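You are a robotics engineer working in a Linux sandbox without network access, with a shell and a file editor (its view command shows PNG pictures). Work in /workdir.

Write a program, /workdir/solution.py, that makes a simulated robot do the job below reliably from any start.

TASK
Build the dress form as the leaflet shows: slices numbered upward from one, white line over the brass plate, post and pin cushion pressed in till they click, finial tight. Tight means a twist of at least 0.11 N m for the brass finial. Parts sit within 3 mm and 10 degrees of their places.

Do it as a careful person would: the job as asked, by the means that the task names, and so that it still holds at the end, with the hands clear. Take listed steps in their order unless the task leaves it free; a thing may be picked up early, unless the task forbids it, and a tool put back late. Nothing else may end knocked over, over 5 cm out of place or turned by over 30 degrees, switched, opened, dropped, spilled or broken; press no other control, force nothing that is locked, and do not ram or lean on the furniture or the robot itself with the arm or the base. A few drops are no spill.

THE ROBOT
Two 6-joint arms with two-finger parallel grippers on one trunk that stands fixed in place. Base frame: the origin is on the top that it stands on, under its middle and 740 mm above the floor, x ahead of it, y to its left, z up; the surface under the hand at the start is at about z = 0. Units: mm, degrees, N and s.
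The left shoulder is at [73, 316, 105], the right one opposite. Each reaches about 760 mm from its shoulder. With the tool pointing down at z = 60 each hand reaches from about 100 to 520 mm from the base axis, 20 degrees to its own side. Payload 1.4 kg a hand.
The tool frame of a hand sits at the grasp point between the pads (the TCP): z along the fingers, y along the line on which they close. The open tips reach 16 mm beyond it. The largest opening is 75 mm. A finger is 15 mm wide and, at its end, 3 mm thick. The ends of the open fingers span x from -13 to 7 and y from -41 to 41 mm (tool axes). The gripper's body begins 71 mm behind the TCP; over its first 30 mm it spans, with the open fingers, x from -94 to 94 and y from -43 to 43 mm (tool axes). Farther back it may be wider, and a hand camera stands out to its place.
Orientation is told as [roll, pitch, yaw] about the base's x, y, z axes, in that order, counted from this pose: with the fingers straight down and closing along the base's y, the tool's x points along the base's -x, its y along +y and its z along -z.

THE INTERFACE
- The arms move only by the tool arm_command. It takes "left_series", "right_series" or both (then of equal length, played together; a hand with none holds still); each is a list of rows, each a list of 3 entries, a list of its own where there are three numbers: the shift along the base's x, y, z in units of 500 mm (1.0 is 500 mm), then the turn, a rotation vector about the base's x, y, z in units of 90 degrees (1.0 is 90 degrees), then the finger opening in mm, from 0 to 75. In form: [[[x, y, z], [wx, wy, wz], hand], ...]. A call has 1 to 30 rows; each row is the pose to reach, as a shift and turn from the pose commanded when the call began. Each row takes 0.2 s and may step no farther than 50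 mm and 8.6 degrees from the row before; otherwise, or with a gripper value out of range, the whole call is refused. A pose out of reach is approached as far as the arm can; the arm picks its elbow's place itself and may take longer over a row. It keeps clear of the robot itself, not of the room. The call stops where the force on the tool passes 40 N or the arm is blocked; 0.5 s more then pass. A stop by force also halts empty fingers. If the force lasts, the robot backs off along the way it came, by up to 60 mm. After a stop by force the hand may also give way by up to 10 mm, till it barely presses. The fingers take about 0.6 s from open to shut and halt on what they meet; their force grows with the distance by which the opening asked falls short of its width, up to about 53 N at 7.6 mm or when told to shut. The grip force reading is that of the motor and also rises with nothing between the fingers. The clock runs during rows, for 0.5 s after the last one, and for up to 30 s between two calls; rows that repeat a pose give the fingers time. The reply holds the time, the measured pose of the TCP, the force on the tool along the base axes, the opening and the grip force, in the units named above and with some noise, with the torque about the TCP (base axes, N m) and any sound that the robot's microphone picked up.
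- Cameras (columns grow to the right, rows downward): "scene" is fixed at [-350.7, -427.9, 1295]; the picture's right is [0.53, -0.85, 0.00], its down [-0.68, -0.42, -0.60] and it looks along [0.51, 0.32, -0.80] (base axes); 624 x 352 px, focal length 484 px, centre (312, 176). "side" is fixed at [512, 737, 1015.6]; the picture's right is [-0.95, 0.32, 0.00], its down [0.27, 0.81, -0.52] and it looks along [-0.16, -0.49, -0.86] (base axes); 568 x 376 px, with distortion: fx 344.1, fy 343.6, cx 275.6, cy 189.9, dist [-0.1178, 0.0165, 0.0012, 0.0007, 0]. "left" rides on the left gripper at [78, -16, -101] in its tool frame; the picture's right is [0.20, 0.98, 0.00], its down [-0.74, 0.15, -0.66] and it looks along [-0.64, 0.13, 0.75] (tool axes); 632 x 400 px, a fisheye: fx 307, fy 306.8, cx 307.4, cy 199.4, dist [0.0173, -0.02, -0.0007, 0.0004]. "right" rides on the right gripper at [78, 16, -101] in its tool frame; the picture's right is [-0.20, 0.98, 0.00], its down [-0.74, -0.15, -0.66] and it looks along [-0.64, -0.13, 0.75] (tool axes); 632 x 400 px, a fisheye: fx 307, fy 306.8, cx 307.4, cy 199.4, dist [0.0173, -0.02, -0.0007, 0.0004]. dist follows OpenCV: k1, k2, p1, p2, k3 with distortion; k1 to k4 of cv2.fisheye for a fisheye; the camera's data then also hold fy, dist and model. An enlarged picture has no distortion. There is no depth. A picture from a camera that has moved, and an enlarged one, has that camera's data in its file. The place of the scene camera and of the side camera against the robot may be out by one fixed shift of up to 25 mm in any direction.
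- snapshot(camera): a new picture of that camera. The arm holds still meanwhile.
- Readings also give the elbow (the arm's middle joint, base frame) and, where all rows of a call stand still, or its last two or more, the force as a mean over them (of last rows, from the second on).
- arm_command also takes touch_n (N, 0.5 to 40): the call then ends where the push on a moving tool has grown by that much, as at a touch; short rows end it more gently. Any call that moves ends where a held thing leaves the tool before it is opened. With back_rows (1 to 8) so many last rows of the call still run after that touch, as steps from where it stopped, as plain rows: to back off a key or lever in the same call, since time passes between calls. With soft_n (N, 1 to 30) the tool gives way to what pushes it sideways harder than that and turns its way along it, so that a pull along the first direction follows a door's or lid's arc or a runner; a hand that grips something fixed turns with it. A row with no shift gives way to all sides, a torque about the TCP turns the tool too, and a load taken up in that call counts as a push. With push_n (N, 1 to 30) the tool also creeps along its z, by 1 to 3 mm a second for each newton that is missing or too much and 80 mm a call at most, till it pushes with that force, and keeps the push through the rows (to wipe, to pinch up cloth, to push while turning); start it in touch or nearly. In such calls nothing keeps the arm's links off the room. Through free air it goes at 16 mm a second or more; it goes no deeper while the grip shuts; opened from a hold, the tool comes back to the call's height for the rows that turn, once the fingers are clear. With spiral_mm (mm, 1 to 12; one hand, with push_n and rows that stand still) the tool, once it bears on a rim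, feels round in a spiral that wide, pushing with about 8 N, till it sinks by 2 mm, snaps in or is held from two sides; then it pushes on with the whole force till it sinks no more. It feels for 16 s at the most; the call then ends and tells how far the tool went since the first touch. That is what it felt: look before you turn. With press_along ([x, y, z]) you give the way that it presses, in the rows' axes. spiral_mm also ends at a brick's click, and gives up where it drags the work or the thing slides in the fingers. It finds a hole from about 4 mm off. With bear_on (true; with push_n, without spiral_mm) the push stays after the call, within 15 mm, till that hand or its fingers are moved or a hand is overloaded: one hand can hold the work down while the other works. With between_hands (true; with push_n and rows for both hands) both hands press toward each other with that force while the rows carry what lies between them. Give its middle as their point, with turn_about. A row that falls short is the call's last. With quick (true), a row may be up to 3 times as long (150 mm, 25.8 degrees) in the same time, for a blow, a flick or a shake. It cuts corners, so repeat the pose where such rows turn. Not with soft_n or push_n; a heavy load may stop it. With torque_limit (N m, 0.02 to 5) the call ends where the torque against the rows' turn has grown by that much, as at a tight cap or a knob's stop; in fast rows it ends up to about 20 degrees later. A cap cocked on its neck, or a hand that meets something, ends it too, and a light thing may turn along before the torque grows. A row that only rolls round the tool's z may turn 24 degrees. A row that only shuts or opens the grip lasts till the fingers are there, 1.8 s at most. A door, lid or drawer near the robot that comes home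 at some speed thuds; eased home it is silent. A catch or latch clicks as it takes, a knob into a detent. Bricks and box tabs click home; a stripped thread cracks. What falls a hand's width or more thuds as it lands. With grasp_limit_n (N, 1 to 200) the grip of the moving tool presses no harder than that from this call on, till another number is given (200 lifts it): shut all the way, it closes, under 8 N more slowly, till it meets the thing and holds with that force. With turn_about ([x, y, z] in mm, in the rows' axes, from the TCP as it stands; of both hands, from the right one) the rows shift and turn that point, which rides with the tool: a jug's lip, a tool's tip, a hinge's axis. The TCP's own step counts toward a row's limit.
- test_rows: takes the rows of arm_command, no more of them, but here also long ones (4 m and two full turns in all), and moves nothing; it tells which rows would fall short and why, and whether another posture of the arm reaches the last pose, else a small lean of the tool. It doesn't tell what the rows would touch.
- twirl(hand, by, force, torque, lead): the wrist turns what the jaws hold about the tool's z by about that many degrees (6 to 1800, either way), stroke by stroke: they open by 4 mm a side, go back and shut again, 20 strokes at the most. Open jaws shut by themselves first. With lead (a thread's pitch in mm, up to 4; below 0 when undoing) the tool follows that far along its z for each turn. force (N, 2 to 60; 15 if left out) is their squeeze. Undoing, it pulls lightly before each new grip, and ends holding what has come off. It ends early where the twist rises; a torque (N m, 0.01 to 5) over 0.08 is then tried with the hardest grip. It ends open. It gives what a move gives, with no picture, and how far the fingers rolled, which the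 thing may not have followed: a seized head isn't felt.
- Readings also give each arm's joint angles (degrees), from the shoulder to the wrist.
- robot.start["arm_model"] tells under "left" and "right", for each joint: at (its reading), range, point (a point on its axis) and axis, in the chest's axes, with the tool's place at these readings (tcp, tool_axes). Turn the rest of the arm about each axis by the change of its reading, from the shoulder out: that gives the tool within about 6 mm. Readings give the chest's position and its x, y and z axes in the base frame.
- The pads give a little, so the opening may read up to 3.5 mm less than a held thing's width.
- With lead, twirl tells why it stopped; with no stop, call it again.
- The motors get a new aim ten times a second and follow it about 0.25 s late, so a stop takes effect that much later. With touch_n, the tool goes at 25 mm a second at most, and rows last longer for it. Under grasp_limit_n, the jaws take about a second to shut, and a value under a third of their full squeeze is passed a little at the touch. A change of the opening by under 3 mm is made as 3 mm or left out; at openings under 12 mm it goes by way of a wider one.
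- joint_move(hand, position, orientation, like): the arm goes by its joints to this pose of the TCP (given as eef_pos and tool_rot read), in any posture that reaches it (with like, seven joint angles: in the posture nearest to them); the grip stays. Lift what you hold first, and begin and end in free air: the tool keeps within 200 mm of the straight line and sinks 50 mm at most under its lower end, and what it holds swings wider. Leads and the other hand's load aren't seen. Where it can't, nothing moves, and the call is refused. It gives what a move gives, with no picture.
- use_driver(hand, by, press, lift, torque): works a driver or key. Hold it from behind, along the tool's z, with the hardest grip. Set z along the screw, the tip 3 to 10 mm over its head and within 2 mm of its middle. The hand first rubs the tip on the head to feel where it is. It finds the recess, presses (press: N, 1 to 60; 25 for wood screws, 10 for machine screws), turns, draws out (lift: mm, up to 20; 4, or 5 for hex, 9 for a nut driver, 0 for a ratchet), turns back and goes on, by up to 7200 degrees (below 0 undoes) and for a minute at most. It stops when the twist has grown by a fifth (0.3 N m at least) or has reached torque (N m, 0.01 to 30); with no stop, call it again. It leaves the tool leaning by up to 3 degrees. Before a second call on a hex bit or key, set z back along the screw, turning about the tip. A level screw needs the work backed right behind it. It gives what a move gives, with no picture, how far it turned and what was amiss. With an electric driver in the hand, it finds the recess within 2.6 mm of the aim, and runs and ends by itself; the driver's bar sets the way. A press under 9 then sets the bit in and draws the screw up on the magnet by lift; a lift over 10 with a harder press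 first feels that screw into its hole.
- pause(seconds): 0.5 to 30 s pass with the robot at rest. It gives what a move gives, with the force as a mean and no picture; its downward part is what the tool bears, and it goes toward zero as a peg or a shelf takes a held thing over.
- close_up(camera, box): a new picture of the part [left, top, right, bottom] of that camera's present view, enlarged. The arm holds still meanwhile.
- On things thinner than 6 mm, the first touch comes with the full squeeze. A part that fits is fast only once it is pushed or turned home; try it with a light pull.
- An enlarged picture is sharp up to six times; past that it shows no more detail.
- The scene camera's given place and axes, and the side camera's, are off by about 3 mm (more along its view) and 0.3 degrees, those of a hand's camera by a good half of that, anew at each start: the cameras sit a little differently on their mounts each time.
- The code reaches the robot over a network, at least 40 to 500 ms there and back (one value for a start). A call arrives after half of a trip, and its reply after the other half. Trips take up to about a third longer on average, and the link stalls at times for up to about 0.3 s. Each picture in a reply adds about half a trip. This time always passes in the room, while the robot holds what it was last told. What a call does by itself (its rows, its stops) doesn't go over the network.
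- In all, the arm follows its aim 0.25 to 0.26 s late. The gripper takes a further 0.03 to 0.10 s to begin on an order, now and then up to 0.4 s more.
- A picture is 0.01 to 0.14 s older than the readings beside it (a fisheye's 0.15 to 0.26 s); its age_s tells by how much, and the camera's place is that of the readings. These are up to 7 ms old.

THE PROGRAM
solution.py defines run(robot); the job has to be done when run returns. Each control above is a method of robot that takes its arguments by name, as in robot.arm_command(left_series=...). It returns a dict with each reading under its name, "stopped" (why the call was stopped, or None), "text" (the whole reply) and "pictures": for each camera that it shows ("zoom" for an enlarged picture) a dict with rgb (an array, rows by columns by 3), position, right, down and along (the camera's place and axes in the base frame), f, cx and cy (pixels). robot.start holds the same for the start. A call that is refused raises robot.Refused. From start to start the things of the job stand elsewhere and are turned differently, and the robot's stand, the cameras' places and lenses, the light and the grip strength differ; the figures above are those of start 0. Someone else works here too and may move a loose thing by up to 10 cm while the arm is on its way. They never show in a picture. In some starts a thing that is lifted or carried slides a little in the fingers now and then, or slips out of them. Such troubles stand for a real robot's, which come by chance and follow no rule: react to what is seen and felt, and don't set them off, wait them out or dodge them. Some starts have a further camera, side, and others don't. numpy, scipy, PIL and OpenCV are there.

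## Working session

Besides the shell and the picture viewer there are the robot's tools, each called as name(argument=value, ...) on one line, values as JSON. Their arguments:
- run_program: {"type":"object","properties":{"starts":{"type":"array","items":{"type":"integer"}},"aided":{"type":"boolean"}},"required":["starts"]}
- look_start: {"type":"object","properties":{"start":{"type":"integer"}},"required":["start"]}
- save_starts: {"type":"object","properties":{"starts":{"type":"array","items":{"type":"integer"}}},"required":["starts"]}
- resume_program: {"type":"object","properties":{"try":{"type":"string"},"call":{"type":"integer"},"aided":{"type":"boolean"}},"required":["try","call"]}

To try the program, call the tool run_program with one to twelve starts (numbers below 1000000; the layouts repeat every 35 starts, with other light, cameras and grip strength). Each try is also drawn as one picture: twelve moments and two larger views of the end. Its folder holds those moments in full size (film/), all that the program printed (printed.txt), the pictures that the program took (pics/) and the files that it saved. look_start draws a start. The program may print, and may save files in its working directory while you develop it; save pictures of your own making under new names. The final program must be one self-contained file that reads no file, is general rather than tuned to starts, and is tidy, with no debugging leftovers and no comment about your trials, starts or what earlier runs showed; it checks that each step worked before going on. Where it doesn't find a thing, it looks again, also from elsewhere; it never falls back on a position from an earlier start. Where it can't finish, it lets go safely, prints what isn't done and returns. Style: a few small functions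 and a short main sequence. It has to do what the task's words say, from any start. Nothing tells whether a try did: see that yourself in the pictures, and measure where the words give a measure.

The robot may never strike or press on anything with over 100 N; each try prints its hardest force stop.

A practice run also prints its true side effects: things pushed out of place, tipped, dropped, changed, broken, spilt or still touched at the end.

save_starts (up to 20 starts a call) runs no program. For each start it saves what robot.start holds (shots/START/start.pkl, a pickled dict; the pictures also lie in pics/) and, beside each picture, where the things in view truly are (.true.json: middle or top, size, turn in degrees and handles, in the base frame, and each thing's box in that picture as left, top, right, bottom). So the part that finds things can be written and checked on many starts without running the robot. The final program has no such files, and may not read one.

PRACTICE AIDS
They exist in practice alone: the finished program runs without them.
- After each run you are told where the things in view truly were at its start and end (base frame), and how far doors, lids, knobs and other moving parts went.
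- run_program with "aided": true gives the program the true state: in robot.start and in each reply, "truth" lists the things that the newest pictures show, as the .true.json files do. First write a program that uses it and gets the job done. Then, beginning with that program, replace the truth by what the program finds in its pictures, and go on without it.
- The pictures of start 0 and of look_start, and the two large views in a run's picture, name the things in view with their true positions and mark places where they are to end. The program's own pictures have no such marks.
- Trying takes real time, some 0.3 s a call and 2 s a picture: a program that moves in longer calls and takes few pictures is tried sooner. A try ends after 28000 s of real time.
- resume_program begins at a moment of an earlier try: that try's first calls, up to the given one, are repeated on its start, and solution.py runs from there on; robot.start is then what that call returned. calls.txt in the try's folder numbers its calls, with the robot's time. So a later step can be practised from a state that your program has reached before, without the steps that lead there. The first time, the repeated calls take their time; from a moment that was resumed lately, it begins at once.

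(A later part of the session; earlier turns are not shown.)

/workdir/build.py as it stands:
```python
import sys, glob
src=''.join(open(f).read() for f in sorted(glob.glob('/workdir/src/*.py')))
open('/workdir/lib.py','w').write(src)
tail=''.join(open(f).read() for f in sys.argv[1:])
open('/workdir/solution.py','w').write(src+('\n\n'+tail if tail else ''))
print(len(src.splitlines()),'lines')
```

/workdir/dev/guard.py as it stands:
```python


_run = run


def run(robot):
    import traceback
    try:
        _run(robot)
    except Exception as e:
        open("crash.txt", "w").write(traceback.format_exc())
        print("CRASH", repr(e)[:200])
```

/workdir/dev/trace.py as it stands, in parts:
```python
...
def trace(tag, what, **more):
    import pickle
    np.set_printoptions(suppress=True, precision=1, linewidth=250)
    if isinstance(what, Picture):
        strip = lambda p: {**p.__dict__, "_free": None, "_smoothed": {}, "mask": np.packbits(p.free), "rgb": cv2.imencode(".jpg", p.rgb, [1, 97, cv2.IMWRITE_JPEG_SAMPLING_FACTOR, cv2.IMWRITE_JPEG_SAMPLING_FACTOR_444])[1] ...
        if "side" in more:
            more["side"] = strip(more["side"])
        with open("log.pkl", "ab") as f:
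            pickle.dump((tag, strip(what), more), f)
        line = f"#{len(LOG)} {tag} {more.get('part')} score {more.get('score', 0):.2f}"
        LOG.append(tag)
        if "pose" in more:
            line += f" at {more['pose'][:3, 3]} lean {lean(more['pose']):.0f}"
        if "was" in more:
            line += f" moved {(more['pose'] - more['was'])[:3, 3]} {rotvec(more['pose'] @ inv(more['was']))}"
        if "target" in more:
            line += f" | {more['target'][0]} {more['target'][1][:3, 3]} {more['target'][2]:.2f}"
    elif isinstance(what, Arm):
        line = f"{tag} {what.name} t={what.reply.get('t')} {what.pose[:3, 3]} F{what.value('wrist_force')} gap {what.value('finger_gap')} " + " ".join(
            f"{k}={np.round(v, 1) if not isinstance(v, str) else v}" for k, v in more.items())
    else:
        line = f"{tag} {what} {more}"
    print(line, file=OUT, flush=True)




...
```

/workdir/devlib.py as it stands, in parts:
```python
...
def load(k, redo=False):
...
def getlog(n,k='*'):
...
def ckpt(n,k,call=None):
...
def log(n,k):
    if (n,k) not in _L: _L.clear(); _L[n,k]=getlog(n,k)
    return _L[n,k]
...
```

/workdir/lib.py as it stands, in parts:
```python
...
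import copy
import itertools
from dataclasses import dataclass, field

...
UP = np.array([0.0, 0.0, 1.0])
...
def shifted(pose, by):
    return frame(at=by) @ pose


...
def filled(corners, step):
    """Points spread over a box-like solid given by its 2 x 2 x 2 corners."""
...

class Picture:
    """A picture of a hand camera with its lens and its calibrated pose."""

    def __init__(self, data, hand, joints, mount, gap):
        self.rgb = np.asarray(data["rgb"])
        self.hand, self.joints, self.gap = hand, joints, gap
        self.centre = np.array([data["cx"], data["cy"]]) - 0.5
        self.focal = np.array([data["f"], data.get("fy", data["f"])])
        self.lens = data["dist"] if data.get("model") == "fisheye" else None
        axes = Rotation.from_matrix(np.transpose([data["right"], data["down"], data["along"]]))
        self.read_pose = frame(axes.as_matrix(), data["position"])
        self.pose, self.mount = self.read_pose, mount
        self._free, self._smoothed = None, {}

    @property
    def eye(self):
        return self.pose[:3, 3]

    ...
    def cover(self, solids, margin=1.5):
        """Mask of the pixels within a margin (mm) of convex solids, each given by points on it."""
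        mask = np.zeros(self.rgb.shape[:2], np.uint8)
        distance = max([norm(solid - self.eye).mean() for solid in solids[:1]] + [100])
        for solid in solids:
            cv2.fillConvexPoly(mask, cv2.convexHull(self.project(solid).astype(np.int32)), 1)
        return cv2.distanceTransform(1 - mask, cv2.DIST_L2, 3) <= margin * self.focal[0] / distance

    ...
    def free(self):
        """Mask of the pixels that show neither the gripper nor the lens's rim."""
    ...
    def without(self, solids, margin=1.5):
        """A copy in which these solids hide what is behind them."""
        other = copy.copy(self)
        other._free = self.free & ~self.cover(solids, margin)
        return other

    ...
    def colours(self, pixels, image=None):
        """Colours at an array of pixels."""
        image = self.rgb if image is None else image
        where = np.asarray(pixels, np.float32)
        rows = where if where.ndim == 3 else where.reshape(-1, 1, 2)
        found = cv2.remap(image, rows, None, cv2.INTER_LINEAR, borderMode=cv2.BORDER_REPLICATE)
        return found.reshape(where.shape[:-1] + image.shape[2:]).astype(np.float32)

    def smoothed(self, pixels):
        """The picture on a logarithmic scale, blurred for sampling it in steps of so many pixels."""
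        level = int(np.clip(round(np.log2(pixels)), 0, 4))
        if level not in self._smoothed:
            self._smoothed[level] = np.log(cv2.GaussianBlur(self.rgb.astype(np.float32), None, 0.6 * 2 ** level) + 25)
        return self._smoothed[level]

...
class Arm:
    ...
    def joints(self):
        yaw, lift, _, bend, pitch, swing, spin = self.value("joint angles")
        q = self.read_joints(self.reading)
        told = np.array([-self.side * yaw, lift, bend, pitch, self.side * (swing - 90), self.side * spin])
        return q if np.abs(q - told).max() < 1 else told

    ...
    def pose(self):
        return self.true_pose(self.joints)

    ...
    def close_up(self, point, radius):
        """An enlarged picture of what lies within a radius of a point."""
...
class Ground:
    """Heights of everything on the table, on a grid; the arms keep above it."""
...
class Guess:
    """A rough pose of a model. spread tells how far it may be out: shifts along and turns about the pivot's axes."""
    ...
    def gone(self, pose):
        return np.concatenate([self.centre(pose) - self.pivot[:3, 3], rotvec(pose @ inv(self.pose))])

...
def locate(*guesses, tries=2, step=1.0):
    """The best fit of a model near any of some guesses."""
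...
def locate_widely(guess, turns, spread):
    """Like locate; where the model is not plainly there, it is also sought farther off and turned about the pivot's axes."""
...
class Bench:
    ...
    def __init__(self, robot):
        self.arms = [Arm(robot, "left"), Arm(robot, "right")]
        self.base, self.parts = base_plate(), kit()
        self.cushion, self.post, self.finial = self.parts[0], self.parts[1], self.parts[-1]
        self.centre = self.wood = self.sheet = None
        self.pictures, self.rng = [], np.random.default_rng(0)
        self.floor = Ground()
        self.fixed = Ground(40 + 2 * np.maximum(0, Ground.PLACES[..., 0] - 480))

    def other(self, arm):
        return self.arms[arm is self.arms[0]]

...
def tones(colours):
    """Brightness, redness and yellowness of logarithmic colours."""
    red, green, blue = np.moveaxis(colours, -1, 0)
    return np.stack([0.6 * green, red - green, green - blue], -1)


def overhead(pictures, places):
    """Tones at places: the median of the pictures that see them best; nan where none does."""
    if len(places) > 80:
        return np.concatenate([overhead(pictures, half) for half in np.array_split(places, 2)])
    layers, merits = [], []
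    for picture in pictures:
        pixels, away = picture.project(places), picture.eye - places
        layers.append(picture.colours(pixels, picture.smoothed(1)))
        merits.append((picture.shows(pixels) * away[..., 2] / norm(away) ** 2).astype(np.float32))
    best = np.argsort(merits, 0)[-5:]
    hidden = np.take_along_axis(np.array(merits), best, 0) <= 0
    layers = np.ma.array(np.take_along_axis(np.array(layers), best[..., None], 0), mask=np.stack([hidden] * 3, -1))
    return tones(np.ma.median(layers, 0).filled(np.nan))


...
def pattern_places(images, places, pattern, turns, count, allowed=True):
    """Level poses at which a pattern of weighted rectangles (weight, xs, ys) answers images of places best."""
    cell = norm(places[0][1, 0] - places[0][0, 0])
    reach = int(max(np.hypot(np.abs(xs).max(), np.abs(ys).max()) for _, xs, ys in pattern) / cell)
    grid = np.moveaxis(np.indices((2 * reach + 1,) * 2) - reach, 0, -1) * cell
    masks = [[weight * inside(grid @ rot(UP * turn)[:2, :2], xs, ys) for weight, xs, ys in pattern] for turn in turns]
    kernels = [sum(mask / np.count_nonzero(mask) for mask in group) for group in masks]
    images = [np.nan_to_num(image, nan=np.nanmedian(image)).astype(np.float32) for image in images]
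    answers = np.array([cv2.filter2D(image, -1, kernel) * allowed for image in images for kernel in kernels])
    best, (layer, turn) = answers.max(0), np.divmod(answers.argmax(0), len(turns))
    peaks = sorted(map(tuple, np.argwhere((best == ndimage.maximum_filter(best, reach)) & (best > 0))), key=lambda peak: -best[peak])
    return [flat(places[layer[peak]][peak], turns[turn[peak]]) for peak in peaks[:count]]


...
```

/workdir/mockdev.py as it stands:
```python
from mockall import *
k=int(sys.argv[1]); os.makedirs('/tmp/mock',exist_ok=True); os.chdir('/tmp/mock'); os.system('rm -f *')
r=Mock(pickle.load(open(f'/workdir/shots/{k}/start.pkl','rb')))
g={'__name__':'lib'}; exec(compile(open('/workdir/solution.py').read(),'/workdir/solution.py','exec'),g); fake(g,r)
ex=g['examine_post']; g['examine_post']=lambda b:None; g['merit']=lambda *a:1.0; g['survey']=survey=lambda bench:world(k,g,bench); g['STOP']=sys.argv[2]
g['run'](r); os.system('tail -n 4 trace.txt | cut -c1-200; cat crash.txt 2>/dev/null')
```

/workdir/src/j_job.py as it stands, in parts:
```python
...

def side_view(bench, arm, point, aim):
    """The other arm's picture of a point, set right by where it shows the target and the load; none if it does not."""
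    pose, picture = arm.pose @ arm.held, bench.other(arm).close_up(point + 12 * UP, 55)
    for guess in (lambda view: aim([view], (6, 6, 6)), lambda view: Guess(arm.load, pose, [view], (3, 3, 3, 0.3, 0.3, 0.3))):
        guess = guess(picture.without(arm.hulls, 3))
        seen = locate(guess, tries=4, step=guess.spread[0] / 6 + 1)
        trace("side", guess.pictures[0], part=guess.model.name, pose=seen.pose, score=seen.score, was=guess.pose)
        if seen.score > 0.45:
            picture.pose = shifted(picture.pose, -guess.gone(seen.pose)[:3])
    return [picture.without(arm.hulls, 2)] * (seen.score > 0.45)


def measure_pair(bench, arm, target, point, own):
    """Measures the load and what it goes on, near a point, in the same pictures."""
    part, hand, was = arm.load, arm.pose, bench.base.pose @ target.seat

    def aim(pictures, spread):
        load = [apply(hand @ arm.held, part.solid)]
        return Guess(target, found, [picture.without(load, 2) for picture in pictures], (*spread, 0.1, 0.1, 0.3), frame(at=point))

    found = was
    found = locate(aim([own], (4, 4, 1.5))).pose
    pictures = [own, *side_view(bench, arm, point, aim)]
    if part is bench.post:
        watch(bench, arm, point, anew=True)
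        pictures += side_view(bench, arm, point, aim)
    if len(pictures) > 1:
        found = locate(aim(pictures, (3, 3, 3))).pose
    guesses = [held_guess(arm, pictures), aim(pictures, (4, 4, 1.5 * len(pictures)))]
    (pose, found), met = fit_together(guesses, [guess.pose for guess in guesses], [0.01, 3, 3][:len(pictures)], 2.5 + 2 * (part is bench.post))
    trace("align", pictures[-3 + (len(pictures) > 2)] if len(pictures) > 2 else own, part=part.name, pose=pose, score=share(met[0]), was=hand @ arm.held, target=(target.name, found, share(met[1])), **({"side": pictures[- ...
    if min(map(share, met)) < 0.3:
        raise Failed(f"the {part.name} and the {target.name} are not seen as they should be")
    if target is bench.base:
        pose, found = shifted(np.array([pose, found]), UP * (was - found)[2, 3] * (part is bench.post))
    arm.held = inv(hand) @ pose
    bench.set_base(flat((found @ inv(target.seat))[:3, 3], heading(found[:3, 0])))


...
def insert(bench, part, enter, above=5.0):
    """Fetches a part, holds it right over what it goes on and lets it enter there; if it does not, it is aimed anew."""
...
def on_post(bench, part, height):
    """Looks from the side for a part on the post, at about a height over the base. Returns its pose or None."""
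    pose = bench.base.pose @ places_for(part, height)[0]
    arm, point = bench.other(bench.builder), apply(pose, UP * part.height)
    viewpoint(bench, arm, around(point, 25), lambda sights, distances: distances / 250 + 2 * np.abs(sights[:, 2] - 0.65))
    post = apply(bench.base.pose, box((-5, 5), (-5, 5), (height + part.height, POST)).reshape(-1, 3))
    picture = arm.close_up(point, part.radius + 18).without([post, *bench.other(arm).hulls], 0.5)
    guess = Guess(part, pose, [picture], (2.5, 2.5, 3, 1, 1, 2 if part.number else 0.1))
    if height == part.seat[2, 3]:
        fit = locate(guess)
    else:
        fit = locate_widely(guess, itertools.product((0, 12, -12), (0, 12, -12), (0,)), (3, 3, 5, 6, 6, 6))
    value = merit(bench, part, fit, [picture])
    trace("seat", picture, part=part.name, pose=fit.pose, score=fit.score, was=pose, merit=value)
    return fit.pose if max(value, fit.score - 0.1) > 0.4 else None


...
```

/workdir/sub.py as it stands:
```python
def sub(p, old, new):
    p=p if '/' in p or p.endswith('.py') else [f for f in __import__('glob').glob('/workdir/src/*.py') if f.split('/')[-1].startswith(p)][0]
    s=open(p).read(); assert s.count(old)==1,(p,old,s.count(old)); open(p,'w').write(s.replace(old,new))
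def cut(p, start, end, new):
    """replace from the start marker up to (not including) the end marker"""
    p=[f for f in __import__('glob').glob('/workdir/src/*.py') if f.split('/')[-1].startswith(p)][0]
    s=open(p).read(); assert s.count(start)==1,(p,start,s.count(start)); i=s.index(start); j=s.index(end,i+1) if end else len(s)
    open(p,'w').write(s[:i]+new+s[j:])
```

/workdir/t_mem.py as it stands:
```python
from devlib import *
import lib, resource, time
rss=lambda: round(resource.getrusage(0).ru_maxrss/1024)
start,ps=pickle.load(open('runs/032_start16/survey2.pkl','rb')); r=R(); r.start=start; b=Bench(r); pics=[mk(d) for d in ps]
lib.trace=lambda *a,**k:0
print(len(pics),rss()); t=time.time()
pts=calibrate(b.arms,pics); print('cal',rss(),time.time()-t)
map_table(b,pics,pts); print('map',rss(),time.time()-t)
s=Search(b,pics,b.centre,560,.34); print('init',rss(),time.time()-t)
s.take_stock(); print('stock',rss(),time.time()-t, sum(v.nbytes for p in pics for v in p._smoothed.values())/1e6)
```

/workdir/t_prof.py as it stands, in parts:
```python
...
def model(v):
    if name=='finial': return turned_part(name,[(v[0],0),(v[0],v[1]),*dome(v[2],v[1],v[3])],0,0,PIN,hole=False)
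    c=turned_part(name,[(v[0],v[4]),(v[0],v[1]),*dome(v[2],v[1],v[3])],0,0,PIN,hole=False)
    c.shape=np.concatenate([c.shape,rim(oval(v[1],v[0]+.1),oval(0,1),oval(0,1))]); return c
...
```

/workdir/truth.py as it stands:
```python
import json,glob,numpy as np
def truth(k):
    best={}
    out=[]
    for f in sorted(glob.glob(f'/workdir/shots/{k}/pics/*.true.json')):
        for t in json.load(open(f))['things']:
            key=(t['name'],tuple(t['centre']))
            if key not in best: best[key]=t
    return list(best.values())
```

```bash
cd /workdir && for k in 2 9 13; do echo "-- $k"; grep " seat " runs/033_start$k/trace.txt | sed -E 's/ +/ /g; s/\[ /[/g; s/#[0-9]+ seat //; s/score //; s/at \[[^]]*\] lean [0-9]+ moved //; s/\] .*/]/; s/slice /s/' | tr '\n' ';'; echo; done; python3 - <<'EOF'
import sys; sys.path.insert(0,'/workdir')
from devlib import *
for k in (2,9,13,18):
    b=ckpt(33,k); print(k,[a.errors.round(1) for a in b.arms][1], b.arms[1].joints.round())
    for t,p,m in getlog(33,k):
        if t in('side','seat') and m['part'] in ('slice 3',): print(t,p.eye.round(),p.joints.round())
EOF
```

```text
-- 2
collar 0.75 [1. -0.9 1.9];stem 0.72 [-0.2 -0.1 1.6];s1 0.71 [1.2 -1.6 1.2];s2 0.84 [1.2 -1.5 1.3];s3 0.79 [0.5 -1.7 1.9];s4 0.73 [0.2 0.6 1.4];s5 0.74 [0.3 -0.1 1.4];s6 0.74 [-0.8 0.2 0.5];s7 0.80 [0. -0.6 1.3];s8 0.83 [0.4 0.1 0.7];s9 0.82 [2.1 -0.2 0.3];s10 0.86 [1.5 -1. 0.2];s11 0.88 [-0.6 -0.4 0.1];s12 0.73 [1.2 -1.2 0.7];neck 0.75 [-1.5 -0. 0. ];neck ring 0.58 [-1.7 0.9 -0.2];
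-- 9
collar 0.77 [2.1 0.3 2.5];stem 0.85 [1.9 -1.5 3.2];s1 0.83 [1.8 -0.7 2.1];s2 0.84 [2.5 -1.4 3.5];s3 0.82 [2. -0.3 3. ];s4 0.92 [1.4 -1.2 3.1];s5 0.90 [0.3 -1.6 2.7];s6 0.86 [0.5 -0.7 2.5];s7 0.89 [0.3 -1.2 2.6];
-- 13
collar 0.61 [0.3 2.5 7.4];stem 0.62 [0.9 2.6 7.3];s1 0.74 [0.8 1.6 8. ];s2 0.71 [0.8 1.3 7.5];s3 0.76 [0.8 1.2 7.7];s4 0.73 [0.9 1.5 7.9];s5 0.74 [1. 0.5 7.8];s6 0.79 [0.5 0.1 7.2];s7 0.86 [0.3 0.6 8. ];s8 0.85 [0.1 0.5 7.4];s9 0.80 [-0.2 0.4 7. ];s10 0.41 [-0.6 0.1 -6.3];s10 0.16 [1.2 -0.3 1. ];s10 0.81 [-0.2 0.2 7.1];s11 0.78 [0.7 0.2 6.5];s12 0.43 [0.4 -0.7 -5.6];s12 0.08 [-0. -0.3 3.8];s12 0.80 [0.5 0.1 7. ];neck 0.67 [0.6 0.7 6.5];neck ring 0.50 [-0.4 0.6 6.5];
2 [-0.4  0.8 -0.4  2.4 -0.2 -0.3  0.2  0.1 -0.  -0.   0.4  0.1  0.5  1.1  0.9  0.7] [-14. -36. 114.  75.  -0.  -0.]
side [146. -56. 356.] [ 63.   5.  55.  70. -10. -11.]
seat [ 352. -104.  242.] [39. 24. 57. 72. 34. 50.]
9 [ 0.9  0.1 -0.4  0.2 -0.9  2.   0.3 -0.1  0.  -0.1  2.7 -0.1 -1.2 -2.8  0.4  0.3] [ 23. -20. 101.  61.  11.  10.]
side [189.  76. 357.] [-57.   7.  52.  69.  -2.  -2.]
side [189.  76. 357.] [-57.   7.  52.  69.  -2.  -2.]
seat [346. 100. 212.] [-44.  26.  65.  68. -23. -49.]
13 [-1.   0.2 -0.5  4.6 -0.9 -2.6  0.2  0.  -0.  -0.   0.2 -0.2 -3.4  3.2 -2.2 -1.7] [60. 14. 64. 49. 12. 11.]
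side [224. -16. 282.] [60. 14. 64. 49. 12. 11.]
seat [224. -16. 282.] [60. 14. 64. 49. 12. 11.]
18 [ 1.8 -0.1  0.2 -0.6  0.4 -5.2  0.2  0.1 -0.1 -0.1  0.4  1.3  3.1 -4.5 -2.3  1.9] [ 69.  10. 102.  18.  -8.  -2.]
```

```bash
cd /workdir && cat > e1.py <<'EOF'
from sub import *
cut('j_', 'def side_view(', 'def measure_pair', '''def set_right(picture, guess, step):
    """Shifts a picture's pose till it shows a model where that is guessed to be. Tells if it shows it at all."""
    seen = locate(guess, tries=4, step=step)
    trace("side", guess.pictures[0], part=guess.model.name, pose=seen.pose, score=seen.score, was=guess.pose)
    if seen.score > 0.45:
        picture.pose = shifted(picture.pose, -guess.gone(seen.pose)[:3])
    return seen.score > 0.45


def side_view(bench, arm, point, aim):
    """The other arm's picture of a point, set right by the target and the load; none if it does not show the load."""
    picture = bench.other(arm).close_up(point + 12 * UP, 55)
    eye = picture.eye
    if set_right(picture, aim([picture.without(arm.hulls, 3)], (6, 6, 6)), 2.0):
        bench.discord = picture.eye - eye
    seen = set_right(picture, Guess(arm.load, arm.pose @ arm.held, [picture.without(arm.hulls, 3)], (3, 3, 3, 0.3, 0.3, 0.3)), 1.5)
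    return [picture.without(arm.hulls, 2)] if seen else []


''')
sub('g_', '''        self.floor = Ground()
''', '''        self.discord = np.zeros(3)    # from where the watching arm sees the form to where the building arm does
        self.floor = Ground()
''')
sub('j_', '''    picture = arm.close_up(point, part.radius + 18).without([post, *bench.other(arm).hulls], 0.5)
''', '''    picture = arm.close_up(point, part.radius + 18)
    picture.pose = shifted(picture.pose, bench.discord)
    picture = picture.without([post, *bench.other(arm).hulls], 0.5)
''')
sub('j_', '''    if height == part.seat[2, 3]:
        fit = locate(guess)
    else:
        fit = locate_widely(guess, itertools.product((0, 12, -12), (0, 12, -12), (0,)), (3, 3, 5, 6, 6, 6))
''', '''    seated = height == part.seat[2, 3]
    fit = locate(guess) if seated else locate_widely(guess, itertools.product((0, 12, -12), (0, 12, -12), (0,)), (3, 3, 5, 6, 6, 6))
''')
sub('j_', '''    return fit.pose if max(value, fit.score - 0.1) > 0.4 else None''', '''    return fit.pose if max(value, fit.score - 0.05) > 0.4 and abs((fit.pose - pose)[2, 3]) < (5 if seated else 12) else None''')
EOF
python3 e1.py; python3 build.py dev/trace.py dev/full.py dev/guard.py; export OMP_NUM_THREADS=1 OPENBLAS_NUM_THREADS=1; (time python3 mockdev.py 0 collar) 2>&1 | tail -8 | cut -c1-200; python3 t_mem.py 2>&1 | tail -8 | cut -c1-150
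```

```text
2520 lines
sink left t=0.0 [326.2 131.6 262.6] F[ 0.1 -1.   0. ] gap 30.0 depth=22.0 lead=0.5 off=[-0.1  0.2] turn=[-0.1 -0.2 -0.1]
down left t=0.0 [325.3 131.5 180.7] F[ 0.1 -1.   0. ] gap 30.0 depth=103.8 want=103.0 off=[-0.9  0. ] stopped=None
#30 seat collar score 0.90 at [331.3 129.1  31.9] lean 0 moved [0. 0. 0.] [ 0.  0. -0.]
== checkpoint call 135 t=0.0 cpu=30 before after mount collar

real	0m30.971s
user	0m28.762s
sys	0m0.823s
34 129
cal 208 9.471877336502075
map 402 13.503533840179443
init 414 17.113165140151978
stock 604 57.51297950744629 212.352
```

```bash
cd /workdir && cat > e1.py <<'EOF'
from sub import *
sub('a_', 'import itertools\n', 'import functools\nimport itertools\n')
sub('b_', '''class Picture:
    """A picture of a hand camera with its lens and its calibrated pose."""
''', '''def blur_for(pixels):
    return 2 ** int(np.clip(round(np.log2(pixels)), 0, 4))


@functools.lru_cache(16)
def blurred(picture, blur):
    return np.log(cv2.GaussianBlur(picture.rgb.astype(np.float32), None, 0.6 * blur) + 25)


@functools.lru_cache(10)
def edge_directions(picture, blur):
    image = blurred(picture, blur_for(blur / 2))
    across, down = (cv2.Sobel(image, cv2.CV_32F, *order, scale=max(1, blur / 2) / 4) for order in ((1, 0), (0, 1)))
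    power = (across ** 2 + down ** 2).sum(2)
    directions = np.dstack([(down ** 2 - across ** 2).sum(2), -2 * (across * down).sum(2)])
    directions /= (0.5 * power + cv2.GaussianBlur(power, None, 1.5 * blur) + 0.06 ** 2)[..., None]
    return cv2.GaussianBlur(directions, None, 0.6 * blur)


class Picture:
    """A picture of a hand camera with its lens and its calibrated pose."""

    _free = _original = None
''')
sub('b_', '''        self._free, self._smoothed = None, {}
''', '')
sub('b_', '''        other._free = self.free & ~self.cover(solids, margin)''', '''        other._free, other._original = self.free & ~self.cover(solids, margin), self._original or self''')
cut('b_', '''        level = int(np.clip(round(np.log2(pixels)), 0, 4))
        if level not in''', None, '''        return blurred(self._original or self, blur_for(pixels))

    def lines(self, pixels):
        """Edges, widened to about so many pixels, as the cosine and sine of twice their direction."""
        return edge_directions(self._original or self, blur_for(pixels)) * self.free[..., None]
''')
sub('h_t', '''layers.append(picture.colours(pixels, picture.smoothed(1)))''', '''layers.append(picture.colours(pixels, cv2.GaussianBlur(picture.rgb, None, 0.6)))''')
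sub('h_t', '''    return tones(np.ma.median(layers, 0).filled(np.nan))''', '''    return tones(np.log(np.ma.median(layers, 0).filled(np.nan) + 25))''')
sub('h_t', '''    answers = np.array([cv2.filter2D(image, -1, kernel) * allowed for image in images for kernel in kernels])
    best, (layer, turn) = answers.max(0), np.divmod(answers.argmax(0), len(turns))
''', '''    best, which = 0, 0
    for index, (image, kernel) in enumerate(itertools.product(images, kernels)):
        answer = cv2.filter2D(image, -1, kernel) * allowed
        best, which = np.maximum(best, answer), np.where(answer > best, index, which)
    layer, turn = np.divmod(which, len(turns))
''')
sub('/workdir/dev/trace.py', '''strip = lambda p: {**p.__dict__, "_free": None, "_smoothed": {},''', '''strip = lambda p: {**p.__dict__, "_free": None, "_original": None,''')
EOF
python3 e1.py; python3 build.py dev/trace.py dev/full.py dev/guard.py; cat t_mem.py; sed -i 's/,sum(.*$/)/' t_mem.py;  export OMP_NUM_THREADS=1 OPENBLAS_NUM_THREADS=1; python3 t_mem.py 2>&1 | tail -8 | cut -c1-150
```

```text
2533 lines
from devlib import *
import lib, resource, time
rss=lambda: round(resource.getrusage(0).ru_maxrss/1024)
start,ps=pickle.load(open('runs/032_start16/survey2.pkl','rb')); r=R(); r.start=start; b=Bench(r); pics=[mk(d) for d in ps]
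lib.trace=lambda *a,**k:0
print(len(pics),rss()); t=time.time()
pts=calibrate(b.arms,pics); print('cal',rss(),time.time()-t)
map_table(b,pics,pts); print('map',rss(),time.time()-t)
s=Search(b,pics,b.centre,560,.34); print('init',rss(),time.time()-t)
s.take_stock(); print('stock',rss(),time.time()-t, sum(v.nbytes for p in pics for v in p._smoothed.values())/1e6)
34 130
cal 227 9.310036897659302
map 314 14.30100154876709
init 326 18.76233172416687
stock 326 62.06672406196594 0.0
```

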